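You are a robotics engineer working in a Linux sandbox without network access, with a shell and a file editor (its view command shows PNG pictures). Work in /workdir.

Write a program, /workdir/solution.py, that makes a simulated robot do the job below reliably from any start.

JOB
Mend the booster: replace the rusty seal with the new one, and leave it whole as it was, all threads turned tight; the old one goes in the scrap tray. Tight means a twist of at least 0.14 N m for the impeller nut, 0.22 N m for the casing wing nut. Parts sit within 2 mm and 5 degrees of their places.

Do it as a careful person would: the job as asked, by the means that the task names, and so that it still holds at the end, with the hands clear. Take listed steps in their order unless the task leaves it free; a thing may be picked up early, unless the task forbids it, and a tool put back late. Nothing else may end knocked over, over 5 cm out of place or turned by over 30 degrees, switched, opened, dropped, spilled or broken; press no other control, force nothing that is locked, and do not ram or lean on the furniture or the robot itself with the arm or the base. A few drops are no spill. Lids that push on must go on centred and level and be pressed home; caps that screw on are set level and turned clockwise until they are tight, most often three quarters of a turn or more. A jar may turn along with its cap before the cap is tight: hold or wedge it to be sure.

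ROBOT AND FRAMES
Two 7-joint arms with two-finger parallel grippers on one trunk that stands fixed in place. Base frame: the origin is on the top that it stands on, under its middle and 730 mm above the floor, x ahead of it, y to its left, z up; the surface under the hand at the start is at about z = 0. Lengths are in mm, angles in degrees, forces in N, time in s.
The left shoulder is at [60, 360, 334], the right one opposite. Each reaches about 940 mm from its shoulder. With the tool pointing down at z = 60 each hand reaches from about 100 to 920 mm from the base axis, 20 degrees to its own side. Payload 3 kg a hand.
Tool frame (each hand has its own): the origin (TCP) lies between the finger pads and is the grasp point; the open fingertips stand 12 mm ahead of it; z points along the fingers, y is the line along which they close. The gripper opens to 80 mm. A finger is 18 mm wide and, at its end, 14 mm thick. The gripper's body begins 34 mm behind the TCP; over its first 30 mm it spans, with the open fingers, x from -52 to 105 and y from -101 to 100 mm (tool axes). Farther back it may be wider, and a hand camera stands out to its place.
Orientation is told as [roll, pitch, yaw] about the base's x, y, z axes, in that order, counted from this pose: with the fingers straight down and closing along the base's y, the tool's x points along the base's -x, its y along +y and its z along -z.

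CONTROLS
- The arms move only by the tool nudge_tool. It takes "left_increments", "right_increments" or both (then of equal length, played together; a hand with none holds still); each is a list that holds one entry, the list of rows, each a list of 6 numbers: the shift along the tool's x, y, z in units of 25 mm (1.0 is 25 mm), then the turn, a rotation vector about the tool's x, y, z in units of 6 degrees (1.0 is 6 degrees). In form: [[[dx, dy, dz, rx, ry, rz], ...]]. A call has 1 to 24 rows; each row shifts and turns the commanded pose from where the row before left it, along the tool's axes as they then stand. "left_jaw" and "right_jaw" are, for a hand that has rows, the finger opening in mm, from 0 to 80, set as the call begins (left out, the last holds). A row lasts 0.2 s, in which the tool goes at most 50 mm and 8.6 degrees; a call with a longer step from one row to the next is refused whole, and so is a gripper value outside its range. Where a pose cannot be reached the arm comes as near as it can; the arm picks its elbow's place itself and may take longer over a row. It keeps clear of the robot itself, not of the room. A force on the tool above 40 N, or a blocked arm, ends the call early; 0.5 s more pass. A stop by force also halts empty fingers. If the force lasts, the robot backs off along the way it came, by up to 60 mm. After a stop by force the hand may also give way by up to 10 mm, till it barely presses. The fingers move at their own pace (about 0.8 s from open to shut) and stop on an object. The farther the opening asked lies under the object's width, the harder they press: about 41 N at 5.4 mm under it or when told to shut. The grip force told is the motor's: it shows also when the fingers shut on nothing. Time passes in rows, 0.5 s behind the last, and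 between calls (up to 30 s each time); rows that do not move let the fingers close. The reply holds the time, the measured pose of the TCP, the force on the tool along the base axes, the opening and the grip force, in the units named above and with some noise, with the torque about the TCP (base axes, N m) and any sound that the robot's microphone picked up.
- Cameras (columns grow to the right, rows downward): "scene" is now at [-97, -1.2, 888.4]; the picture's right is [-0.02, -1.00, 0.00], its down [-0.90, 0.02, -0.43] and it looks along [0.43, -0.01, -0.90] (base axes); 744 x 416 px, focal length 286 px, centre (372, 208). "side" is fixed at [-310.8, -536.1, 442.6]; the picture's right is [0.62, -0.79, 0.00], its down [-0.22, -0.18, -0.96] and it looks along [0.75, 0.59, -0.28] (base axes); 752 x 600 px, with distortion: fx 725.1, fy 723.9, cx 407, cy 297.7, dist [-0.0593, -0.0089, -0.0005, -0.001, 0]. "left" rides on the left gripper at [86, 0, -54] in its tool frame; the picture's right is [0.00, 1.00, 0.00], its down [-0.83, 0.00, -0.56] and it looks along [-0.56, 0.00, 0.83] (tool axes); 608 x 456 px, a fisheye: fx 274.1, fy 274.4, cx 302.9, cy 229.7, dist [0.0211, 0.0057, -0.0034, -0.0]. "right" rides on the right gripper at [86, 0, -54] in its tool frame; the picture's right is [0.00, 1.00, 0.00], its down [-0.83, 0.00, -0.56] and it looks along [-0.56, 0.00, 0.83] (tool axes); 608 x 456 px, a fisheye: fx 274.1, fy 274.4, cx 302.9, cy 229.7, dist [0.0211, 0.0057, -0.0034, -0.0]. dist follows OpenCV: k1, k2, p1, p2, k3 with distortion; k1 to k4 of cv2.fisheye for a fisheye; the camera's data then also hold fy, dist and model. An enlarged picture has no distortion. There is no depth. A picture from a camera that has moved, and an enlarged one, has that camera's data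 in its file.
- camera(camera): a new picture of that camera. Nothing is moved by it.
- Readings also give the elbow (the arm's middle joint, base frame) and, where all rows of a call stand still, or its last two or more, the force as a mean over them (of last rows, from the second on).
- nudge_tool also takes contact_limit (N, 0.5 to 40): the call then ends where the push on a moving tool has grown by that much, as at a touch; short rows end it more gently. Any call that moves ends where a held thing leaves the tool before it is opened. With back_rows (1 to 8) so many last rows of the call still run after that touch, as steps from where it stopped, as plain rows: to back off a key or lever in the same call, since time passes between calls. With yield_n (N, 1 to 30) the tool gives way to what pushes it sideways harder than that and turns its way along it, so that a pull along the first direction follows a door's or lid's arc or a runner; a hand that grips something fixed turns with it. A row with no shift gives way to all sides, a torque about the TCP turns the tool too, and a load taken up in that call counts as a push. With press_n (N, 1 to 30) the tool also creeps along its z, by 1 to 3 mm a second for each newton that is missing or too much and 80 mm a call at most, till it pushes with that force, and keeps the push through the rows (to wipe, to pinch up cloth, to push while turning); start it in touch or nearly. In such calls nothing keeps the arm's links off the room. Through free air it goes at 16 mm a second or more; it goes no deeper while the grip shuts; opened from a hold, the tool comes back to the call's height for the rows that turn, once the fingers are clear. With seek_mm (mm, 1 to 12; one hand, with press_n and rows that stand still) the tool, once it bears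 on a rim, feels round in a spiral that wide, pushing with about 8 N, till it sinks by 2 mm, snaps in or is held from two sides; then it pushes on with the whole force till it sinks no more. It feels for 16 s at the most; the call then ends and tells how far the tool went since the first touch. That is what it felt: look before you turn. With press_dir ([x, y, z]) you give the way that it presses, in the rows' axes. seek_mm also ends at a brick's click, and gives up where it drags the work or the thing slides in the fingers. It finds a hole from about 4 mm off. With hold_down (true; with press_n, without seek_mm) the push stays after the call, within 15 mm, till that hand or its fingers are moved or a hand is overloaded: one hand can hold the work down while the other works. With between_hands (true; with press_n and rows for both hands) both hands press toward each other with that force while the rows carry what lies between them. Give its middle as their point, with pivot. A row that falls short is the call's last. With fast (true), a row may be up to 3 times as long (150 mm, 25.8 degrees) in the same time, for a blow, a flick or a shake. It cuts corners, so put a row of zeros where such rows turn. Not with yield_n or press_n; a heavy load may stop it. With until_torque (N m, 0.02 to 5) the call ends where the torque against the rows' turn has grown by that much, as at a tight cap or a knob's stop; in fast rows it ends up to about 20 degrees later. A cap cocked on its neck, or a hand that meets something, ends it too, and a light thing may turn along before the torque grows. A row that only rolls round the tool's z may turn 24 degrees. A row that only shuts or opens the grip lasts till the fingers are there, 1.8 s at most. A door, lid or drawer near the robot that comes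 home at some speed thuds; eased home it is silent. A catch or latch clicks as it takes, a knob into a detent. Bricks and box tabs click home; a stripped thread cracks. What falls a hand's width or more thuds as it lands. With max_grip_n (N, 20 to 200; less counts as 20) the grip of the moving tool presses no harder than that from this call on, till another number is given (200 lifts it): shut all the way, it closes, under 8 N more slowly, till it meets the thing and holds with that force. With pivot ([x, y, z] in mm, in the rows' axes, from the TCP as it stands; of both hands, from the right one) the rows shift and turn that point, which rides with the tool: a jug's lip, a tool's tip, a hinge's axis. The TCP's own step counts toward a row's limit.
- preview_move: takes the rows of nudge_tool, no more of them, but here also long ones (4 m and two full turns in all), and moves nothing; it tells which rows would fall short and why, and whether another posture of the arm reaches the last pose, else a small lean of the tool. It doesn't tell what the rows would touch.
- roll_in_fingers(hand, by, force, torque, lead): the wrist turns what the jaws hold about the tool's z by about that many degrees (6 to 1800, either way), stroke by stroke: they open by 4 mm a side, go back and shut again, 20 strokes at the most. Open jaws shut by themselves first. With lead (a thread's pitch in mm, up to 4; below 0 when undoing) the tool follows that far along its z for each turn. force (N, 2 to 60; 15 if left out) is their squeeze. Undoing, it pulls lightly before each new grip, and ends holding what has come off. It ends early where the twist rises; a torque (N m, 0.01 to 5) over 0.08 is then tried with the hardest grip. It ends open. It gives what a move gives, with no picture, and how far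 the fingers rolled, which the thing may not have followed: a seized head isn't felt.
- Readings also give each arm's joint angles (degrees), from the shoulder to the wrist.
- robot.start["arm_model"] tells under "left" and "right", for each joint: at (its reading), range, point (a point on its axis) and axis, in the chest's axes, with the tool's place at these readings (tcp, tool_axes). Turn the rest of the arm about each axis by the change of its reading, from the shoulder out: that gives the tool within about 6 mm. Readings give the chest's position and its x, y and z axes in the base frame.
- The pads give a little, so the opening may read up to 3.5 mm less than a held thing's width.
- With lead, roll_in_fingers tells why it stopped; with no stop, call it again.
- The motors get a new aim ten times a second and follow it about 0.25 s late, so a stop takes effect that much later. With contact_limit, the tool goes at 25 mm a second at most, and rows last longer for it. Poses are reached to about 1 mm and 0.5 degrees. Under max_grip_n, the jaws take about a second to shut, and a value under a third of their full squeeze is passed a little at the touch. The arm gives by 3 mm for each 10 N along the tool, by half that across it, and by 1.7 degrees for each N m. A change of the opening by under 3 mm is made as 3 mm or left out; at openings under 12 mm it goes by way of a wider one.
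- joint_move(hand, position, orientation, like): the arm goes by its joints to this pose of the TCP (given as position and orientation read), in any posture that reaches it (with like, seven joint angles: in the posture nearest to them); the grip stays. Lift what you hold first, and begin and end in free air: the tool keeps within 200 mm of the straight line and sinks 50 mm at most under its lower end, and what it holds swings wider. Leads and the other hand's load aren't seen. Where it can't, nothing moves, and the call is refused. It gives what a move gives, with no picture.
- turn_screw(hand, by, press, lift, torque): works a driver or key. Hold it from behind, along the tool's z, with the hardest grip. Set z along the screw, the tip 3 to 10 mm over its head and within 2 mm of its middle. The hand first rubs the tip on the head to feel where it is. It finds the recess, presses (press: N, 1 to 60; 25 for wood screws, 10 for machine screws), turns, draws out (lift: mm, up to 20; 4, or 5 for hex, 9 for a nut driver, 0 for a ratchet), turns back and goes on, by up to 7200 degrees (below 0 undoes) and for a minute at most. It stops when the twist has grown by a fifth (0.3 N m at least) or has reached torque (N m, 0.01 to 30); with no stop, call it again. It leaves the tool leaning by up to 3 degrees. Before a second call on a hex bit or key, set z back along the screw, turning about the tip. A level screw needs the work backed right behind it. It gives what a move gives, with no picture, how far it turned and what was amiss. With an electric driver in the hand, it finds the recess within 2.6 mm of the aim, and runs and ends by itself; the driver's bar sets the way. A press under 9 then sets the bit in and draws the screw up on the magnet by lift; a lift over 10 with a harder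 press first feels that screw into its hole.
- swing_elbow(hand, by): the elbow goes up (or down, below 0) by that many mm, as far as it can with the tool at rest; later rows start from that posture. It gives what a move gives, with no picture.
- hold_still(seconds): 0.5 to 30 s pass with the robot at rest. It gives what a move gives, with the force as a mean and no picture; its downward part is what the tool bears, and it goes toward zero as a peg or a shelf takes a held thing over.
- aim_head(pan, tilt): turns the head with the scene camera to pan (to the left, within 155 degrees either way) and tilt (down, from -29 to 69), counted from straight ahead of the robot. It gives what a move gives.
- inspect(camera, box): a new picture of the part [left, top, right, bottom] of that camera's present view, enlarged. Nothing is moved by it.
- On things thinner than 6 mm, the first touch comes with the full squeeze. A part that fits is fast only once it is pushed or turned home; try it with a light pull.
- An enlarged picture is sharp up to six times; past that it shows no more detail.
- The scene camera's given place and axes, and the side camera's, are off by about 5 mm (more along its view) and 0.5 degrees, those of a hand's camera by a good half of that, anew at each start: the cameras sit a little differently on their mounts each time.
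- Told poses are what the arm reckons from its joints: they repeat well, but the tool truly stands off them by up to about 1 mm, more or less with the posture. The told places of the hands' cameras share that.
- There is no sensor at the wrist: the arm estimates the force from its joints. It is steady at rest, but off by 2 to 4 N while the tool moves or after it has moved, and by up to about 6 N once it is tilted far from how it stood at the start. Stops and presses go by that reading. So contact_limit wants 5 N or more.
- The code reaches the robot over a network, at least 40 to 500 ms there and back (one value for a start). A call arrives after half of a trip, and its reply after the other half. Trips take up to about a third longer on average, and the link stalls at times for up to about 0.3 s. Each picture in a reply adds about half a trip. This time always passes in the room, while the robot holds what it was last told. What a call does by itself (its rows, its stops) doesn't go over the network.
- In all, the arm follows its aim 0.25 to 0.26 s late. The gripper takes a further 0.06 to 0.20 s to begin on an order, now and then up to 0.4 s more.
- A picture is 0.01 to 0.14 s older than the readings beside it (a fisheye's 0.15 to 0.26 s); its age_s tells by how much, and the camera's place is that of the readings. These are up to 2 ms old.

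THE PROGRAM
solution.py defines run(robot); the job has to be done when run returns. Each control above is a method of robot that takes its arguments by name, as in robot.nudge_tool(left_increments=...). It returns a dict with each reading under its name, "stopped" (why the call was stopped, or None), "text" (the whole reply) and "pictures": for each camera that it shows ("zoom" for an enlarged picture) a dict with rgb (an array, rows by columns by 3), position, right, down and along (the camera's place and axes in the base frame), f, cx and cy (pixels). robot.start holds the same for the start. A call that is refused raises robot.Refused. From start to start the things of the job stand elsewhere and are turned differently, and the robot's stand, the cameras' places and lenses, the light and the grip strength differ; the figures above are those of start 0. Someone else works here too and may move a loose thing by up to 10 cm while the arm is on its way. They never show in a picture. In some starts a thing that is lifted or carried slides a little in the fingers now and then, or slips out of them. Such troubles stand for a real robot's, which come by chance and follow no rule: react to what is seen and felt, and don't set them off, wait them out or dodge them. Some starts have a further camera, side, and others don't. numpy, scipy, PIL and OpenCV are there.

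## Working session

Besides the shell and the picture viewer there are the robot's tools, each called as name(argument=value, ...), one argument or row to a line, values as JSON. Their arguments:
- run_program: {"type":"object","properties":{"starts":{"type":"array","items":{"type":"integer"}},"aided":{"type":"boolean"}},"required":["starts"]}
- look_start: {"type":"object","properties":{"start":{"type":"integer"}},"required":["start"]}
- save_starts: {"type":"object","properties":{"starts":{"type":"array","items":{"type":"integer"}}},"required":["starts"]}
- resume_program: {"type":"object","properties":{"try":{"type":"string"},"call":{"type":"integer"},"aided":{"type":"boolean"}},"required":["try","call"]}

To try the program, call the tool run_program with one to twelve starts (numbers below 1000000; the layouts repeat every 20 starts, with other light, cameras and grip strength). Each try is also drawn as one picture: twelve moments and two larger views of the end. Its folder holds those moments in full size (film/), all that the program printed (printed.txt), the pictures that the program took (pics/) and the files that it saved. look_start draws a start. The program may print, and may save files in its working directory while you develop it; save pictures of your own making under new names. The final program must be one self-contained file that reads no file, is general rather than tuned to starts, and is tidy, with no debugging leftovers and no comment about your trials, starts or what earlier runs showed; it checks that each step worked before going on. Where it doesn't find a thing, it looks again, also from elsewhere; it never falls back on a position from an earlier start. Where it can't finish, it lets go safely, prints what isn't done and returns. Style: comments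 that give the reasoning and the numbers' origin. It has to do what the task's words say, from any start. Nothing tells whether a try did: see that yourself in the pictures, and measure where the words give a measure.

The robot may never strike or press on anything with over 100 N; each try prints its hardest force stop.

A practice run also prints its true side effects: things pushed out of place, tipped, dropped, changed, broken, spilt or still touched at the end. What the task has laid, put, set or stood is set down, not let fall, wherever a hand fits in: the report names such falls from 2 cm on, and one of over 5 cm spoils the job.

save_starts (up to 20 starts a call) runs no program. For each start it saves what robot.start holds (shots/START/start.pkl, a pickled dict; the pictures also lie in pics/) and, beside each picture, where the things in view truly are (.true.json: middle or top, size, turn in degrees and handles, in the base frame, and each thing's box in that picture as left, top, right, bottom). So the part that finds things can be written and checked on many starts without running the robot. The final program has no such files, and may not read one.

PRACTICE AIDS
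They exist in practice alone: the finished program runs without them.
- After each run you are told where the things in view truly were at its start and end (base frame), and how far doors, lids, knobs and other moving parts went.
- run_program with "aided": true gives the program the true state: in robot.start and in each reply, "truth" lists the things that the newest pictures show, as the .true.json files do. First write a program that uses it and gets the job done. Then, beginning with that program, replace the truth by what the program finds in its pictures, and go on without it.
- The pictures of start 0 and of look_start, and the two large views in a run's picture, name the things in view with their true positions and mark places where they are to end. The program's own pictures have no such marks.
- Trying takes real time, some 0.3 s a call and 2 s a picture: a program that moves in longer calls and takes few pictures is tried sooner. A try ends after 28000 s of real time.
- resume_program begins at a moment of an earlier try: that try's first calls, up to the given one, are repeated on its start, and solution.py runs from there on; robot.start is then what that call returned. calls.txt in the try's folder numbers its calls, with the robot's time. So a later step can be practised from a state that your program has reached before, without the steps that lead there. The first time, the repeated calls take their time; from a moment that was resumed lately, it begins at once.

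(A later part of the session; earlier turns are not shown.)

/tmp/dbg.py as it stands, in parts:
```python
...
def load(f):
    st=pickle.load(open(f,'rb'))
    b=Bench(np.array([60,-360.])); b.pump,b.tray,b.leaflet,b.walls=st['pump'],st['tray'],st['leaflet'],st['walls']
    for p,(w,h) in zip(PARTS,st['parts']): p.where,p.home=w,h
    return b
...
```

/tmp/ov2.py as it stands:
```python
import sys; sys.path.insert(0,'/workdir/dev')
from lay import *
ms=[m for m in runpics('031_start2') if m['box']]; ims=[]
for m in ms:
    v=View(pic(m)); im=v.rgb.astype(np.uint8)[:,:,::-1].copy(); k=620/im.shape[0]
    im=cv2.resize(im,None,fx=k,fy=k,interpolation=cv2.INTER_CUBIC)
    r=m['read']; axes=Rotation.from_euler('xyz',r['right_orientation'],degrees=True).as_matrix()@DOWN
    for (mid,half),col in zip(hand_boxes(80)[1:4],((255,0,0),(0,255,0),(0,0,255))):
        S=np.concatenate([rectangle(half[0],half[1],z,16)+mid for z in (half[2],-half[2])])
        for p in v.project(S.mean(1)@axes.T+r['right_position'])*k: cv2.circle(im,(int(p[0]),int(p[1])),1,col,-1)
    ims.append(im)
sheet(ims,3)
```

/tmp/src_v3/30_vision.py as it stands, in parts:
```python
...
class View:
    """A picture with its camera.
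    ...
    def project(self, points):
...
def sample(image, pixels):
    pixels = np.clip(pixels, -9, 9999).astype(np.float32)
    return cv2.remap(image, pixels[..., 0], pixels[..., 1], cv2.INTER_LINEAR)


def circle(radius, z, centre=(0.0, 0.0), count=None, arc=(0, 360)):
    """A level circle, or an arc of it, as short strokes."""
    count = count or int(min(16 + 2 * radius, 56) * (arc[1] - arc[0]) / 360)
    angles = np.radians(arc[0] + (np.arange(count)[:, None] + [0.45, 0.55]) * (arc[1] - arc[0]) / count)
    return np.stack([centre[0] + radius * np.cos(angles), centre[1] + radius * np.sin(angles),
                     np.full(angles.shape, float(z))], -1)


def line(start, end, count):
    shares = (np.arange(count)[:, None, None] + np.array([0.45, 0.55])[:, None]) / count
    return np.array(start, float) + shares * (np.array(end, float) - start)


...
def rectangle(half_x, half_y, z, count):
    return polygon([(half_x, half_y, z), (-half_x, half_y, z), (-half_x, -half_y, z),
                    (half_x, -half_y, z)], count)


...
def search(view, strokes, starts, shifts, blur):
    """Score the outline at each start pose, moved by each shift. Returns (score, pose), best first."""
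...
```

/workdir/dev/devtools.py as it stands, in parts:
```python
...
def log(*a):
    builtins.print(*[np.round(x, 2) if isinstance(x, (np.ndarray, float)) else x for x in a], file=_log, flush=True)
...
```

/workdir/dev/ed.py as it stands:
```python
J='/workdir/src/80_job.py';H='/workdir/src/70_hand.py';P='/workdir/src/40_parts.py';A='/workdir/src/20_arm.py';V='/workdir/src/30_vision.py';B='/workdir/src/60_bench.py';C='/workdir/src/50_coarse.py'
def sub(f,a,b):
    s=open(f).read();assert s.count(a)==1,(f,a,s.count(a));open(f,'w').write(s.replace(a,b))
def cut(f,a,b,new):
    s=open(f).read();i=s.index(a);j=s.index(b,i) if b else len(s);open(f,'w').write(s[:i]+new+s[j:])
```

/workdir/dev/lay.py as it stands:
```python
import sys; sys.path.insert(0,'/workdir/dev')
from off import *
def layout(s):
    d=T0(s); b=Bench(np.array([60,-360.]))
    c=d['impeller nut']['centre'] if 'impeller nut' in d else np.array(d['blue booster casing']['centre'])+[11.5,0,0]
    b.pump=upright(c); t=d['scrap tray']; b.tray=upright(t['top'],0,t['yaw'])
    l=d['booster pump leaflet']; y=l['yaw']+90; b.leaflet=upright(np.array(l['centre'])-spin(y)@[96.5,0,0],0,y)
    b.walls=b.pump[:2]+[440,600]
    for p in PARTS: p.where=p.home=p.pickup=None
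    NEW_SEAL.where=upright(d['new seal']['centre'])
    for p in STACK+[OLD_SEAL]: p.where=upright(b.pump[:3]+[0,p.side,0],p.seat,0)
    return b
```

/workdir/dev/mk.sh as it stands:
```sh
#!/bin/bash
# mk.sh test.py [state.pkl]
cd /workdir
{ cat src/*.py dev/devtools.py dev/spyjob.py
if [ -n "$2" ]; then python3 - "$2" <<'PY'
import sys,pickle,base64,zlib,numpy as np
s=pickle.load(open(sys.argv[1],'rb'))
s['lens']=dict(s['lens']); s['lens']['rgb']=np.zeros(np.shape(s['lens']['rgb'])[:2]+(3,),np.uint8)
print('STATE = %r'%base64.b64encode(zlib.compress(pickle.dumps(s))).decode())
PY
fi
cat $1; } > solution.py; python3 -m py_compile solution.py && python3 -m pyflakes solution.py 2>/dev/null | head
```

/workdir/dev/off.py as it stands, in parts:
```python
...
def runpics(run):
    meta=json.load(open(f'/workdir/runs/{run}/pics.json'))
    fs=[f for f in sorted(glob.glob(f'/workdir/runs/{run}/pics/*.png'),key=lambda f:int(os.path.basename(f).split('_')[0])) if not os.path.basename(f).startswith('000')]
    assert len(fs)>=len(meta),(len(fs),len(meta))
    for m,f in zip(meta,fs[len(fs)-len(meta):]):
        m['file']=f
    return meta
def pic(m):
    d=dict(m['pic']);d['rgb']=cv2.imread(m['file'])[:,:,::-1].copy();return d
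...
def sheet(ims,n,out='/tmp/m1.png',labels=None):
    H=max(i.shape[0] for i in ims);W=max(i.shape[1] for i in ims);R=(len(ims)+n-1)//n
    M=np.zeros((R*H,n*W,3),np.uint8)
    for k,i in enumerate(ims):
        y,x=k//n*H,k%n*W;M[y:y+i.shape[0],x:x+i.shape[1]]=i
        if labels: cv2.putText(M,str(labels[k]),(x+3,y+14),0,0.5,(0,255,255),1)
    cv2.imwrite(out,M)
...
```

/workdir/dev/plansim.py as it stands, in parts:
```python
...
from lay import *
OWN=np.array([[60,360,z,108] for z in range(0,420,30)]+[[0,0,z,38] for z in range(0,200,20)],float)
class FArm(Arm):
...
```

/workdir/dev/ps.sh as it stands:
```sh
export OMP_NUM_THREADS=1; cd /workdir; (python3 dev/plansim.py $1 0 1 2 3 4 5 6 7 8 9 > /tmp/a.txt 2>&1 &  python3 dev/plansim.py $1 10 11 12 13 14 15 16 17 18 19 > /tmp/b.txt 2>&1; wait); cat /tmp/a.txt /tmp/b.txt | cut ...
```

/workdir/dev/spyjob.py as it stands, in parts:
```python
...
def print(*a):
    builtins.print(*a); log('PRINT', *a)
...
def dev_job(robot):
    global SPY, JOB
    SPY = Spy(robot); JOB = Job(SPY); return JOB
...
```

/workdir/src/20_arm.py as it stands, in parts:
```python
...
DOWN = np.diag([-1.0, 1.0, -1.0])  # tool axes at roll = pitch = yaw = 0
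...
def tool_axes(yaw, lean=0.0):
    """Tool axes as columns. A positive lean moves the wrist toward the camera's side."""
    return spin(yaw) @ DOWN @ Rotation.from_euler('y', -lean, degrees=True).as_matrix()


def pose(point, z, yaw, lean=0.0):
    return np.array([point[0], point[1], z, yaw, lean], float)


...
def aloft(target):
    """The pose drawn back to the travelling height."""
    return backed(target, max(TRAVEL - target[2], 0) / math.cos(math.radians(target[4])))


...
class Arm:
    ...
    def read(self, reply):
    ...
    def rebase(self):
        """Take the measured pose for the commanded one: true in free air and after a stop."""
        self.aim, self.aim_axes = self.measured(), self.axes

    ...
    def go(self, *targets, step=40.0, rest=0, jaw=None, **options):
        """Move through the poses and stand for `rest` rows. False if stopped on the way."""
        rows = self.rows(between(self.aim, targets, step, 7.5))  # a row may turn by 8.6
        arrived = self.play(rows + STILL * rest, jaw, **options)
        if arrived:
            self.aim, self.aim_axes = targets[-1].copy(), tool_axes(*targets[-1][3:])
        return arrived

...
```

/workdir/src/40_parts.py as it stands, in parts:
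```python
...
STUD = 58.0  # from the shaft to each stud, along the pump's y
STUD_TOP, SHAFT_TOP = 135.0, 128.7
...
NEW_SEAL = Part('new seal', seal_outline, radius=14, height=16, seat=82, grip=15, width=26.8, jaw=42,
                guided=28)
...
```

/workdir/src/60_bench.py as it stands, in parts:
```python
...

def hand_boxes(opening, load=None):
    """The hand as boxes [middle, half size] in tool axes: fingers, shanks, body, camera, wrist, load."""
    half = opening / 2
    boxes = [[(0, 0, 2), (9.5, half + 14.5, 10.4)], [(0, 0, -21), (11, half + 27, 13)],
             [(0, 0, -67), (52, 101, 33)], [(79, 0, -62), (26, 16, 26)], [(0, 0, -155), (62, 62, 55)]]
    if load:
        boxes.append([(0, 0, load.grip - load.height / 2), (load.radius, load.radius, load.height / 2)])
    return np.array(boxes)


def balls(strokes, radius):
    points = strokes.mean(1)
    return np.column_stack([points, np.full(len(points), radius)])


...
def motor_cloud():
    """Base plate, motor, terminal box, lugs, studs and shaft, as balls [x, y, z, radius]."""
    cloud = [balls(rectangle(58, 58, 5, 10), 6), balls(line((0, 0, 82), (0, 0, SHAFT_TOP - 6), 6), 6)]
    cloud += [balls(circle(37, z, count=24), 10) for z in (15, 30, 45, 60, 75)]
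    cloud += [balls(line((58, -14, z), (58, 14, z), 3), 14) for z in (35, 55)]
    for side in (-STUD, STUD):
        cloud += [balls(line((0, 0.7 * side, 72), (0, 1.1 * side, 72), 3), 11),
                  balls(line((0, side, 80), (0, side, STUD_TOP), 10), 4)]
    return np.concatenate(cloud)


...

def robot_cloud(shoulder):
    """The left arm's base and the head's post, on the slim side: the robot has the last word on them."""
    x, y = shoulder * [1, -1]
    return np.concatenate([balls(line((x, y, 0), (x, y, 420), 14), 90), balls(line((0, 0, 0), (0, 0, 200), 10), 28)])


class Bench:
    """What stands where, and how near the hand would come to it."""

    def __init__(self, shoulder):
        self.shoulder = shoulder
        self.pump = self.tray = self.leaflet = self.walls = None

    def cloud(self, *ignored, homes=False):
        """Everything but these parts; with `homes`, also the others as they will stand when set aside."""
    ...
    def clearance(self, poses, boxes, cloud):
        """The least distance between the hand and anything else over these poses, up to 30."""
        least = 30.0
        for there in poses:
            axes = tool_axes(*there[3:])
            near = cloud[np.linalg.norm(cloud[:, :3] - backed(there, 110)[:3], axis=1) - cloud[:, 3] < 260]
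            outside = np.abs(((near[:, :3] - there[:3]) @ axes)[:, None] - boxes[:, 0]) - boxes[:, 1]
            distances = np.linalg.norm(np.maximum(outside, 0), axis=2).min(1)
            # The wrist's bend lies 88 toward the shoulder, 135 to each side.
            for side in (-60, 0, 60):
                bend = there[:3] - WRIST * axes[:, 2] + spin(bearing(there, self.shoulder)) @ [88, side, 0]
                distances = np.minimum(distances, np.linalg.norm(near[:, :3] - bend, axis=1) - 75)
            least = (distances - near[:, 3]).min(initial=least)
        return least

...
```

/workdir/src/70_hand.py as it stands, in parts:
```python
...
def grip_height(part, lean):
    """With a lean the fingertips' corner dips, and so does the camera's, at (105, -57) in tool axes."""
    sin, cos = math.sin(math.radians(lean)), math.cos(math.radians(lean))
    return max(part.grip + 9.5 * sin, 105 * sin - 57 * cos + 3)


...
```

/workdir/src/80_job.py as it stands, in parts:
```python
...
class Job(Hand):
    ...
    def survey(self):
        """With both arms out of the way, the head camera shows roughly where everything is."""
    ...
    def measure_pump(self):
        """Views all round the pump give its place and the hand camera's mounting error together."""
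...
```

View /tmp/m1.png

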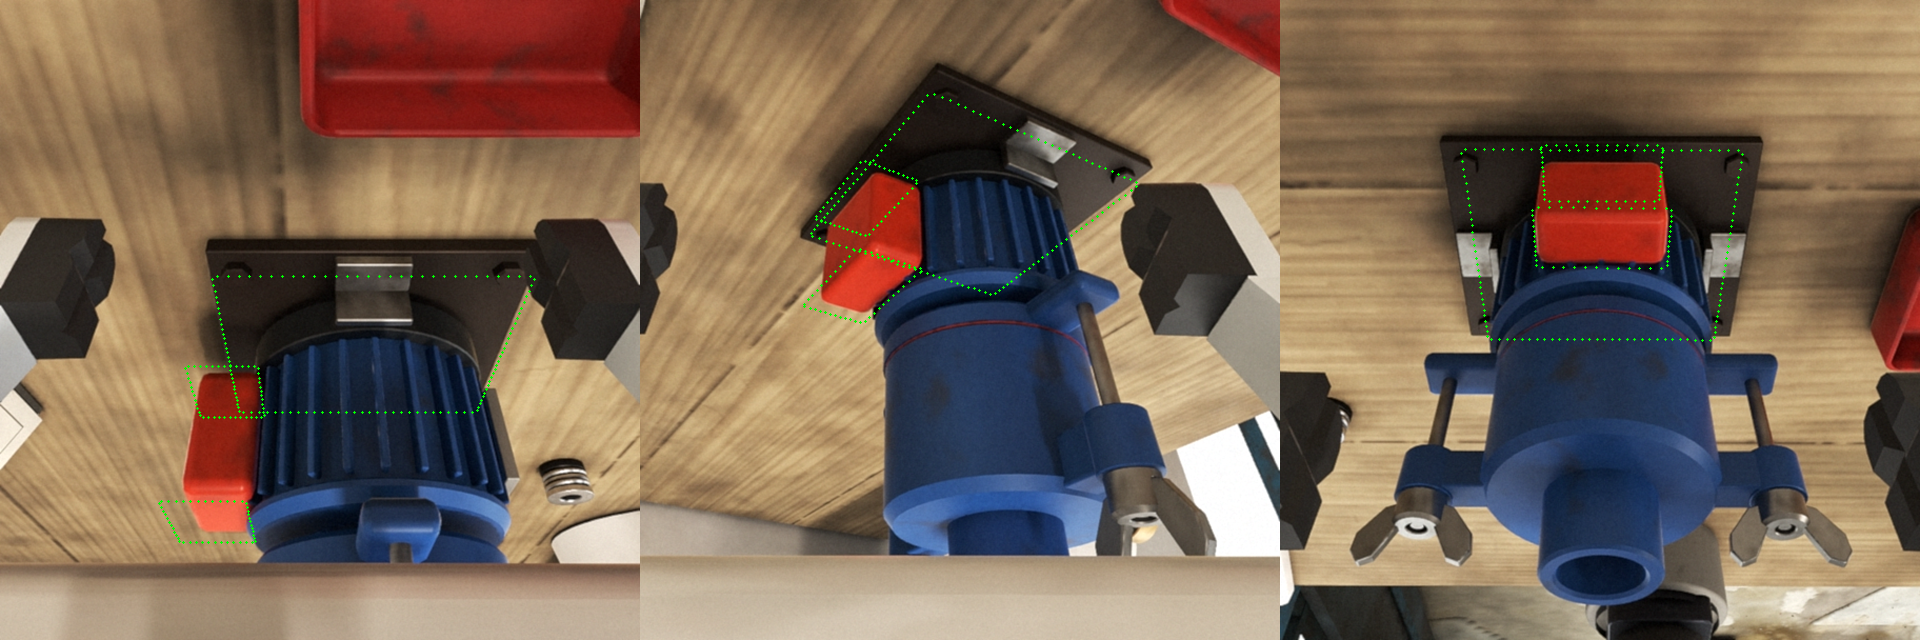

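```bash
cd /workdir; python3 - <<'E'
s=open('/tmp/ov2.py').read()
s=s.replace("for m in ms:","for m,o in zip(ms,([90.2,-45.9,-0.2],[90.3,44.1,0.2],[-90.1,-44.2,179.9])):").replace("r=m['read'];","r={'right_orientation':o,'right_position':[330,-60,520]};")
open('/tmp/ov2.py','w').write(s)
E
python3 /tmp/ov2.py && echo ok
```

```text
ok
```

View /tmp/m1.png

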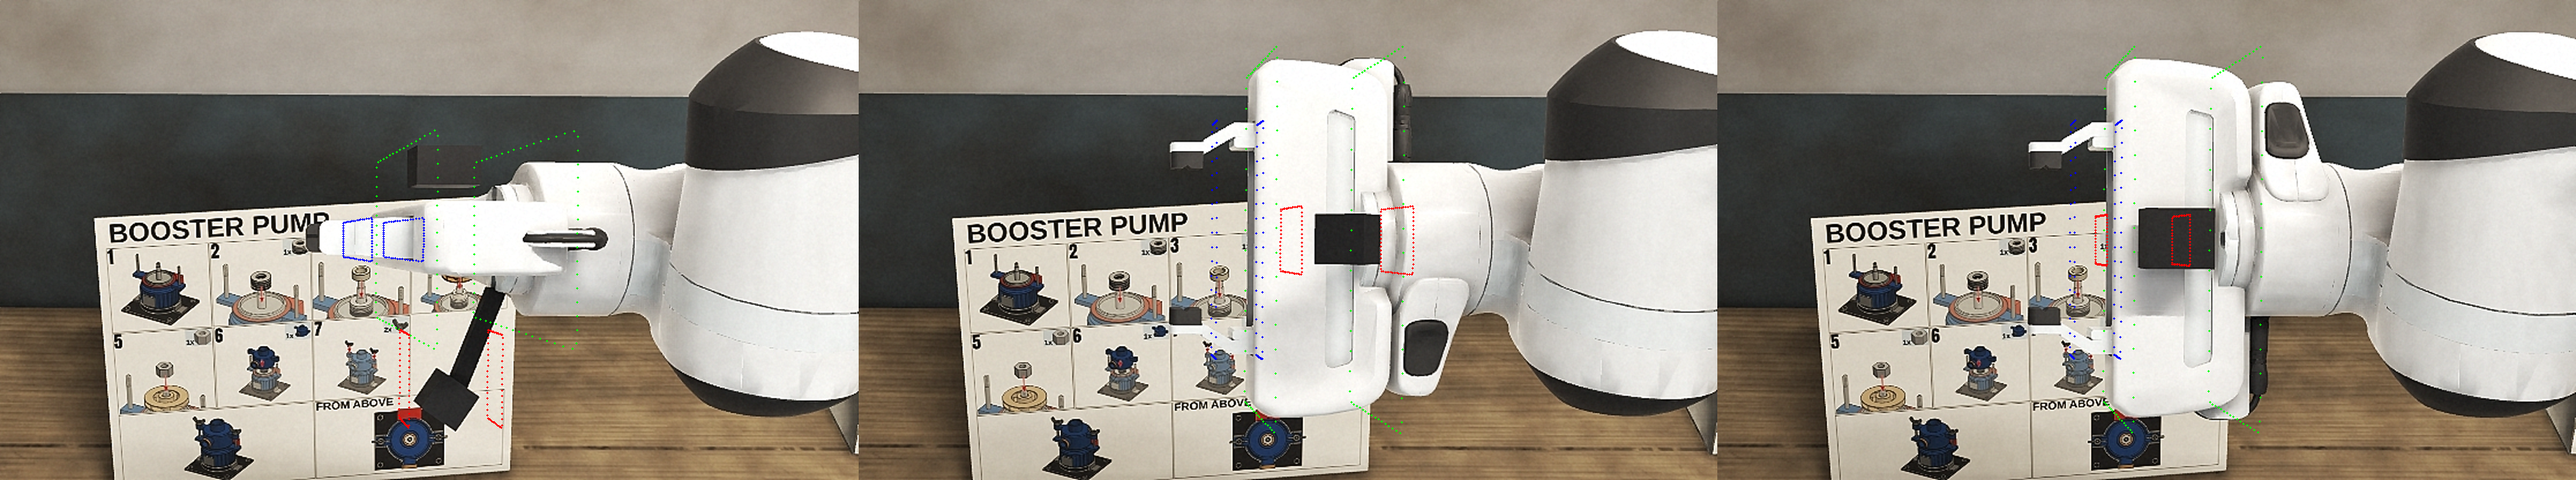

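```bash
cd /workdir; cat > /tmp/ov3.py <<'E'
import sys; sys.path.insert(0,'/workdir/dev')
from lay import *
ms=[m for m in runpics('031_start2') if m['box']]; ims=[]
for i,(m,o) in enumerate(zip(ms,([90.2,-45.9,-0.2],[90.3,44.1,0.2],[-90.1,-44.2,179.9]))):
    v=View(pic(m)); axes=Rotation.from_euler('xyz',o,degrees=True).as_matrix()@DOWN
    z,u=np.meshgrid(np.arange(20,-260,-0.4),np.arange(-130,130,0.4))
    P3=np.dstack([u,0*u,z]) if i==0 else np.dstack([0*u,u,z])
    im=sample(v.rgb,v.project(P3@axes.T+[330,-60,520]))
    im=(255*(im/255)**0.7).astype(np.uint8)[:,:,::-1].copy()
    for zz in range(20,-260,-20):
        x=int((20-zz)/0.4); cv2.line(im,(x,0),(x,650),(0,200,0),1); cv2.putText(im,str(zz),(x+1,10),0,0.38,(0,0,255),1)
    for uu in range(-120,130,20):
        y=int((uu+130)/0.4); cv2.line(im,(0,y),(700,y),(0,200,0),1); cv2.putText(im,str(uu),(1,y-2),0,0.38,(0,0,255),1)
    ims.append(im); print(np.round((v.place-[330,-60,520])@axes))
sheet(ims,3)
E
python3 /tmp/ov3.py
```

```text
[  0. 565.  60.]
[565.  -0.  61.]
[-566.    1.   59.]
```

View /tmp/m1.png

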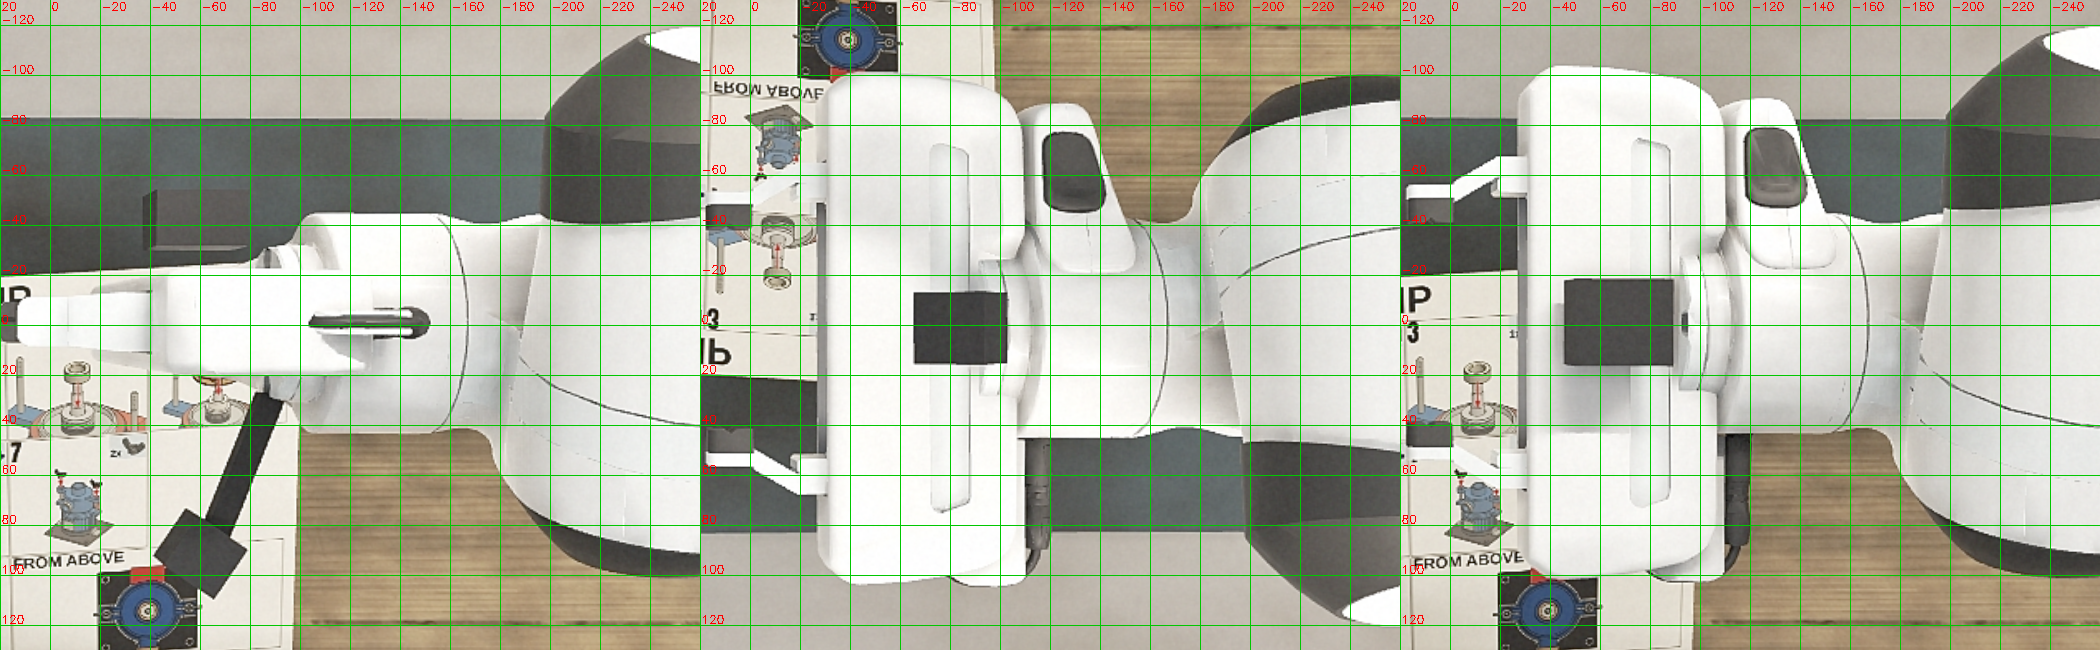

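```bash
cd /workdir
cat > dev/t33.py <<'E'
def run(robot):
    job=dev_job(robot); job.survey(); job.measure_pump(); arm=job.arm; b=job.bench
    for name,a,d,z,yaw in (('term',(125,70),(-50,0),16,180),('lugL',(70,125),(0,-50),30,90),('lugR40',(40,-125),(0,50),30,90),('lugR80',(85,-125),(0,50),30,90)):
        p=b.pump[:2]+a
        arm.go(aloft(arm.aim)); arm.go(pose(p,215,yaw),jaw=0); arm.go(pose(p,z,yaw),step=10,rest=1,contact_limit=8)
        log('DOWN',name,arm.stop,arm.position-b.pump[:3])
        if not arm.stop:
            arm.go(pose(p+d,z,yaw),step=1.5,contact_limit=7)
            log('TOUCH',name,arm.stop[:30],arm.position-b.pump[:3],arm.force)
            arm.rebase(); arm.go(pose(p,z,yaw),step=10)
        arm.rebase()
    arm.go(aloft(arm.aim))
E
dev/mk.sh dev/t33.py
```

```text
(no output)
```

run_program(
  starts=[2],
)

```text
start 2: the program ran to its end; ended at 122 s after 43 calls; force stops 0; side effects: none; picture: runs/032_start2/film.png
truly, at the start (base frame, mm): new seal middle [169.0, 206.0, 8.0], turned 99.0 degrees; blue booster casing middle [293.0, 40.0, 116.0], turned -90.0 degrees; impeller nut middle [305.0, 40.0, 125.0], turned -90.0 degrees; casing wing nut middle [305.0, 98.0, 137.0], turned -90.0 degrees; casing wing nut middle [305.0, -18.0, 137.0], turned -90.0 degrees; scrap tray top [285.0, -160.0, 4.0], turned -90.0 degrees; booster pump leaflet middle [586.0, -82.0, 133.0], turned -85.0 degrees; scrap tray middle [285.0, -160.0, 13.0], turned -90.0 degrees
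truly, at the end (base frame, mm): new seal middle [169.0, 206.0, 8.0], turned 99.0 degrees; blue booster casing middle [293.0, 40.0, 116.0], turned -90.0 degrees; impeller nut middle [305.0, 40.0, 125.0], turned -90.0 degrees; casing wing nut middle [305.0, 98.0, 137.0], turned -90.0 degrees; casing wing nut middle [305.0, -18.0, 137.0], turned -90.0 degrees; scrap tray top [285.0, -160.0, 4.0], turned -90.0 degrees; booster pump leaflet middle [597.0, -81.0, 133.0], turned -88.0 degrees; scrap tray middle [285.0, -160.0, 13.0], turned -90.0 degrees
```

```bash
cd /workdir; grep -e ^DOWN -e ^TOUCH runs/032_start2/log.txt
```

```text
DOWN term  [125.77  70.56  16.6 ]
TOUCH term stopped in row 7 (right hand): [83.97 70.66 15.9 ] [ 1.1  2.  -0.4]
DOWN lugL  [ 69.37 125.06  30.7 ]
TOUCH lugL stopped in row 24 (right hand) [69.67 91.66 30.  ] [-1.1  3.2 -1.3]
DOWN lugR40  [  39.47 -124.44   29.7 ]
TOUCH lugR40 stopped in row 19 (right hand) [  40.17 -100.14   29.1 ] [-0.1 -0.9 -0.8]
DOWN lugR80  [  85.37 -124.84   30.6 ]
TOUCH lugR80 stopped in row 4 (right hand): [ 85.67 -87.54  29.5 ] [-0.5 -0.6 -1.1]
```

```bash
cd /workdir; cat > /tmp/e4.py <<'E'
import sys; sys.path.insert(0,'/workdir/dev')
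from ed import *
cut(B,'def hand_boxes(','def balls(','''def hand_boxes(opening, load=None):
    """The hand as boxes [middle, half size] in tool axes, as measured in pictures and by touch."""
    half = opening / 2
    boxes = [[(0, 0, 2), (9.5, half + 14.5, 10.4)],  # fingers
             [(0, 0, -21), (11, half + 27, 13)],  # their shanks
             [(0, 0, -95), (27, 103, 61)],  # body
             [(27, 0, -67), (81, 17, 26)],  # camera and its bracket
             [(0, 0, -145), (46, 46, 60)]]  # flange
    if load:
        boxes.append([(0, 0, load.grip - load.height / 2), (load.radius, load.radius, load.height / 2)])
    return np.array(boxes)


''')
cut(B,'    cloud = [balls(rectangle(58','    for side in (-STUD','''    cloud = [balls(rectangle(58, 66, 4, 16), 6), balls(line((0, 0, 82), (0, 0, SHAFT_TOP - 6), 6), 6)]
    cloud += [balls(circle(37, z, count=24), 10) for z in (15, 30, 45, 60, 75)]
    cloud += [balls(rectangle(9, 20, z, 5) + [54, 0, 0], 5) for z in (30, 45, 60)]
''')
sub(B,'''            # The wrist's bend lies 88 toward the shoulder, 135 to each side.
            for side in (-60, 0, 60):''','''            # The wrist's bend lies 88 toward the shoulder and reaches 135 to each side.
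            for side in (-65, 0, 65):''')
sub(B,'''axis=1) - 75)''','''axis=1) - 70)''')
E
python3 /tmp/e4.py; cat > /tmp/fitown.py <<'E'
import sys; sys.path.insert(0,'/workdir/dev')
from lay import *
o=json.load(open('/workdir/runs/030_start2/map.json')); b=layout(0)
seal={s:(layout(s),NEW_SEAL.where.copy())[1] for s in (4,5,7,12,15,18,10)}
data=[]
for s,lean,yaw,r in o:
    if r and r[1].split()[-2][0] not in 'ro': continue
    t=pose(seal[s],grip_height(NEW_SEAL,lean) if lean>=0 else 15-9.5*math.sin(math.radians(lean)),yaw,lean)
    if r and (r[0]<-7): continue
    a=aloft(t); ps=[a+(t-a)*i/4 for i in range(5)]
    def d(pts):
        c=np.array([[*p,0] for p in pts],float); L=1e9
        for there in ps:
            axes=tool_axes(*there[3:]); bx=hand_boxes(80)
            L=min(L,np.linalg.norm(np.maximum(np.abs(((c[:,:3]-there[:3])@axes)[:,None]-bx[:,0])-bx[:,1],0),axis=2).min())
        return L
    data.append((s,r is None,d([(60,360,z) for z in range(0,141,20)]),d([(60,360,z) for z in range(140,400,20)]),d([(0,0,z) for z in range(0,101,20)]),r and r[1].split()[-2][0]))
ok=np.array([d[2:5] for d in data if d[1]]); print('OK minima',np.sort(ok,0)[:4].T)
for s in seal:
    bad=np.array([d[2:5] for d in data if not d[1] and d[0]==s and d[5]=='r'])
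    if len(bad): print(s,len(bad),'refused maxima',np.sort(bad,0)[-4:].T.round().tolist())
E
python3 /tmp/fitown.py
```

```text
OK minima [[101.17 103.44 103.94 110.52]
 [101.7  101.7  101.7  105.4 ]
 [ 19.17  19.17  20.03  20.68]]
4 42 refused maxima [[91.0, 92.0, 93.0, 94.0], [109.0, 110.0, 114.0, 114.0], [227.0, 232.0, 243.0, 252.0]]
5 2 refused maxima [[93.0, 99.0], [93.0, 99.0], [165.0, 168.0]]
7 1 refused maxima [[86.0], [101.0], [137.0]]
12 14 refused maxima [[184.0, 189.0, 190.0, 193.0], [193.0, 199.0, 200.0, 208.0], [89.0, 89.0, 89.0, 90.0]]
15 71 refused maxima [[263.0, 265.0, 265.0, 265.0], [270.0, 272.0, 272.0, 278.0], [47.0, 48.0, 49.0, 55.0]]
18 37 refused maxima [[262.0, 271.0, 272.0, 274.0], [271.0, 278.0, 279.0, 280.0], [37.0, 37.0, 38.0, 39.0]]
10 8 refused maxima [[146.0, 152.0, 167.0, 181.0], [151.0, 161.0, 184.0, 198.0], [75.0, 94.0, 96.0, 148.0]]
```

```bash
cd /workdir; cat > /tmp/e5.py <<'E'
import sys; sys.path.insert(0,'/workdir/dev')
from ed import *
cut(B,'def robot_cloud(','class Bench','''def robot_cloud(shoulder):
    """The left arm's base and the head's post, on the slim side: the robot has the last word on them."""
    x, y = shoulder * [1, -1]
    return np.concatenate([balls(line((x, y, 0), (x, y, 420), 14), 95),
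                           balls(line((0, 0, 0), (0, 0, 120), 10), 16)])


''')
f='/workdir/dev/plansim.py'
sub(f,"[[60,360,z,108] for z in range(0,420,30)]+[[0,0,z,38] for z in range(0,200,20)]","[[60,360,z,101] for z in range(0,420,30)]+[[60,360,333,118]]+[[0,0,z,35] for z in range(0,120,20)]")
E
python3 /tmp/e5.py; time bash dev/ps.sh 0
```

```text
0 prev 96 top 290 6s 165,30 420,-405 420,-255 195,-30 510,-345 540,-285 | new seal lean24 c7 | repark c13
1 prev 84 top 227 6s 450,-405 510,-360 435,-270 180,-60 555,-300 405,-375 | tray lean 12 | new seal lean0 c7
2 prev 99 top 227 4s 180,0 450,-375 390,-285 210,-60 405,-105 390,-165
3 prev 84 top 290 7s 540,-360 390,-420 420,-255 480,-345 540,-270 390,-360 | tray lean 20
4 prev 144 top 290 7s 405,-405 480,-375 390,-285 540,-300 195,-60 375,-135 | new seal lean35 c8 | repark c14
5 prev 87 top 227 3s 195,-60 510,-180 420,-255 405,-45 435,-120 360,-150 | new seal lean0 c8
6 prev 84 top 227 7s 435,15 585,-285 405,-255 450,-375 495,-330 390,-360
7 prev 166 top 290 6s 330,195 60,75 405,-330 330,0 90,-30 300,-60 | new seal lean12 c8 | repark c13
8 prev 84 top 227 3s 390,-360 225,-75 420,-255 435,-60 540,-195 435,-120
9 prev 84 top 227 4s 150,-45 390,-15 375,-300 480,-345 375,-105 360,-165 | new seal lean0 c7
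10 prev 84 top 290 4s 315,135 495,-420 390,-360 120,-45 540,-360 360,-195 | tray lean 12
11 prev 84 top 227 8s 315,195 405,195 405,-405 195,150 165,75 345,-195
12 prev 273 top 290 9s 315,240 120,195 435,-315 135,30 120,-45 330,-180
13 prev 84 top 227 4s 120,45 375,135 390,-420 375,-120 120,-45 375,-225 | new seal lean0 c10
14 prev 84 top 227 2s 540,-195 420,-15 420,-255 480,-165 435,-120 360,-150 | new seal lean0 c6
15 prev 96 top 290 5s 465,-405 180,-60 420,-255 405,-360 510,-330 540,-255
16 prev 84 top 227 2s 480,-165 360,-75 420,-255 420,-120 330,-180 375,-135 | new seal lean0 c7
17 prev 84 top 227 5s 180,-60 495,-360 420,-270 405,-375 540,-285 465,-165 | new seal lean0 c6
18 prev 108 top 227 4s 405,-405 390,-105 375,-285 330,-165 480,-345 375,-165 | tray lean 20 | new seal lean0 c10
19 prev 84 top 227 4s 510,-330 390,-360 420,-255 540,-255 210,-75 525,-195
real	0m53.542s
user	1m36.718s
sys	0m0.333s
```

```bash
cd /workdir; cat > /tmp/tw2.py <<'E'
import re,sys,glob
for d in sorted(sum((glob.glob('/workdir/runs/'+p) for p in sys.argv[1:]),[])):
    step=None;seq=[];out=[]
    def flush():
        global seq
        if seq: out.append('  %-26s n=%d '%(step,len(seq))+' '.join(seq[-9:]))
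        seq=[]
    for l in open(d+'/log.txt'):
        if l.startswith('STEP'): flush(); step=' '.join(l.split()[1:-1])
        if l.startswith('PRINT'): flush(); out.append('  '+l.strip()[:100])
        if 'until_torque' in l:
            m=re.search(r'nudge r (\d+).*\] \[[^]]*, ([-\d.]+)\] F .*Mz ([-\d.]+) op ([\d.]+) g ([\d.]+)',l)
            seq.append('%s%.2f/%s'%('*' if int(m.group(1))>6 else '',float(m.group(3)),m.group(4))); g=m.group(5)
    flush()
    if out and any('n=' in o for o in out): print(d[-12:],'grip',g); print('\n'.join(out))
E
python3 /tmp/tw2.py '028*' '025*'
```

```text
025_start133 grip 31.3
  install impeller nut       n=32 0.10/18.3 0.08/18.3 -0.07/18.3 0.16/18.3 0.16/18.3 -0.01/18.3 0.12/18.3 0.18/18.3 0.42/18.3
  PRINT Trying again: the casing has slid in the fingers.
  install right wing nut     n=16 *-0.05/14.8 *0.16/14.8 *0.16/14.8 0.00/14.8 0.10/14.8 -0.02/14.8 -0.02/14.8 0.02/14.8 0.23/14.8
  install left wing nut      n=44 0.21/14.8 0.34/14.8 0.12/14.8 -0.04/14.4 0.02/14.4 0.16/14.8 0.29/14.8 0.31/14.8 0.49/14.8
  tighten right wing nut     n=21 0.36/14.8 0.22/14.8 0.16/14.8 0.27/14.8 0.10/14.8 0.20/14.8 0.12/14.8 0.28/14.8 0.47/15.2
  tighten left wing nut      n=4 0.29/14.8 0.21/14.4 0.20/14.4 0.57/15.2
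  PRINT The booster is mended.
/025_start42 grip 32.0
  install impeller nut       n=35 -0.13/18.5 -0.12/18.5 -0.07/18.5 0.02/18.5 -0.11/18.5 -0.12/18.5 0.08/18.5 0.16/18.7 0.18/19.7
  install right wing nut     n=49 -0.03/14.7 0.12/14.7 -0.02/14.7 -0.06/14.5 0.02/14.5 0.04/14.7 0.13/14.7 0.20/14.7 0.22/14.7
  install left wing nut      n=39 0.06/14.7 0.07/14.7 0.10/14.7 0.23/14.7 0.10/14.7 0.07/14.7 0.17/14.7 0.30/15.1 0.58/15.5
  tighten right wing nut     n=4 0.01/14.7 0.07/14.7 0.09/14.5 0.44/14.7
  tighten left wing nut      n=5 0.08/14.7 -0.06/14.5 -0.03/14.5 0.42/14.9 0.58/15.5
  PRINT The booster is mended.
028_start224 grip 38.8
  install impeller nut       n=34 0.21/18.5 0.13/18.5 0.20/18.5 0.15/18.5 0.11/18.5 0.22/18.5 0.29/18.5 0.27/18.5 0.59/18.5
  PRINT Trying again: the casing has slid in the fingers.
  install right wing nut     n=3 *0.12/14.8 *0.10/14.8 *0.27/14.8
  PRINT Trying again: the right wing nut binds before it is down.
  install right wing nut     n=20 0.09/15.1 0.20/15.1 0.07/15.1 0.06/15.1 0.20/15.1 0.06/15.1 0.09/14.8 0.17/14.8 0.28/14.8
  install left wing nut      n=45 0.25/14.8 0.26/14.6 0.26/14.3 0.20/14.3 0.22/14.6 0.31/14.8 0.15/14.8 0.36/14.8 0.48/14.8
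  tighten right wing nut     n=18 0.16/14.8 0.07/14.8 0.11/14.6 0.28/14.3 0.03/14.6 0.30/14.6 0.25/14.6 0.20/14.6 0.46/14.8
  tighten left wing nut      n=4 0.06/14.8 0.15/14.6 0.26/14.3 0.59/14.8
  PRINT The booster is mended.
028_start226 grip 36.0
  install impeller nut       n=34 -0.13/18.4 -0.03/18.4 -0.10/18.4 -0.06/18.4 -0.07/18.4 -0.08/18.4 0.08/18.4 0.14/18.4 0.43/18.4
  install right wing nut     n=8 *-0.01/14.6 *0.05/14.8 *0.13/14.8 *-0.01/14.6 *0.10/14.6 *-0.06/14.6 *-0.03/14.8 *0.25/14.6
  install left wing nut      n=51 0.09/14.4 0.25/14.4 0.27/14.6 0.20/14.6 0.20/14.6 0.26/14.6 0.20/14.8 0.32/14.8 0.53/14.8
  tighten right wing nut     n=55 0.29/14.6 0.23/14.6 0.24/14.6 0.30/14.6 0.27/14.6 0.32/14.6 0.09/14.6 0.21/14.6 0.53/14.6
  tighten left wing nut      n=5 0.15/14.6 0.13/14.4 0.09/14.4 0.32/14.8 0.63/15.2
  PRINT The booster is mended.
028_start229 grip 41.5
  install impeller nut       n=36 -0.09/18.3 0.07/18.3 0.04/18.3 0.10/18.3 -0.04/18.3 0.20/18.3 0.12/18.3 0.23/18.7 0.12/19.9
  install right wing nut     n=51 0.00/14.4 -0.07/14.4 0.01/14.4 0.21/14.4 0.15/14.4 0.18/14.4 0.13/14.4 0.15/14.4 0.25/14.4
  install left wing nut      n=32 0.11/14.4 0.22/14.4 0.16/14.4 0.29/14.4 0.38/14.4 0.20/14.8 0.26/14.8 0.24/14.8 0.44/14.8
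  tighten right wing nut     n=5 0.11/14.8 0.20/14.4 -0.10/14.4 0.40/14.8 0.62/14.8
  tighten left wing nut      n=9 0.19/14.8 0.14/14.4 0.05/14.4 0.29/14.4 0.26/14.8 0.08/14.8 0.16/14.8 0.36/14.8 0.66/15.2
  PRINT The booster is mended.
028_start235 grip 43.5
  install impeller nut       n=35 0.18/18.2 0.04/18.2 -0.02/18.2 0.04/18.2 0.03/18.2 0.20/18.2 0.30/18.2 0.32/18.2 0.48/18.9
  install right wing nut     n=5 *0.01/14.4 *0.06/14.7 *0.10/14.7 *0.10/14.7 *0.23/14.7
  PRINT Trying again: the right wing nut binds before it is down.
  install right wing nut     n=14 *0.19/14.7 *0.11/14.7 *0.16/14.7 *0.13/14.7 *0.11/14.7 0.04/14.7 0.20/14.7 0.13/14.7 0.27/14.7
  PRINT Stopped: the hand has no room to take the left wing nut. Not done: put on the left wing nut, t
028_start236 grip 28.9
  PRINT Trying again: the impeller slipped out of the fingers.
  install impeller nut       n=35 0.00/18.6 -0.01/18.6 0.02/18.6 0.11/18.6 -0.01/18.6 0.16/18.6 0.16/18.6 0.32/19.0 0.10/20.0
  PRINT Trying again: the casing slipped out of the fingers.
  PRINT Trying again: the casing slipped out of the fingers.
  install right wing nut     n=55 0.09/14.6 0.10/14.6 0.17/14.7 0.02/14.7 0.14/14.7 0.17/14.7 0.21/14.9 0.16/14.9 0.29/15.0
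  install left wing nut      n=33 0.03/14.9 0.38/14.9 0.38/14.9 0.28/14.9 0.31/14.9 0.43/14.9 0.29/14.9 0.27/14.9 0.47/15.0
  tighten right wing nut     n=4 0.21/14.7 0.10/14.7 0.12/14.6 0.46/14.9
  tighten left wing nut      n=6 0.13/14.7 0.19/14.7 0.16/14.6 0.34/14.7 0.42/14.9 0.59/14.9
  PRINT The booster is mended.
```

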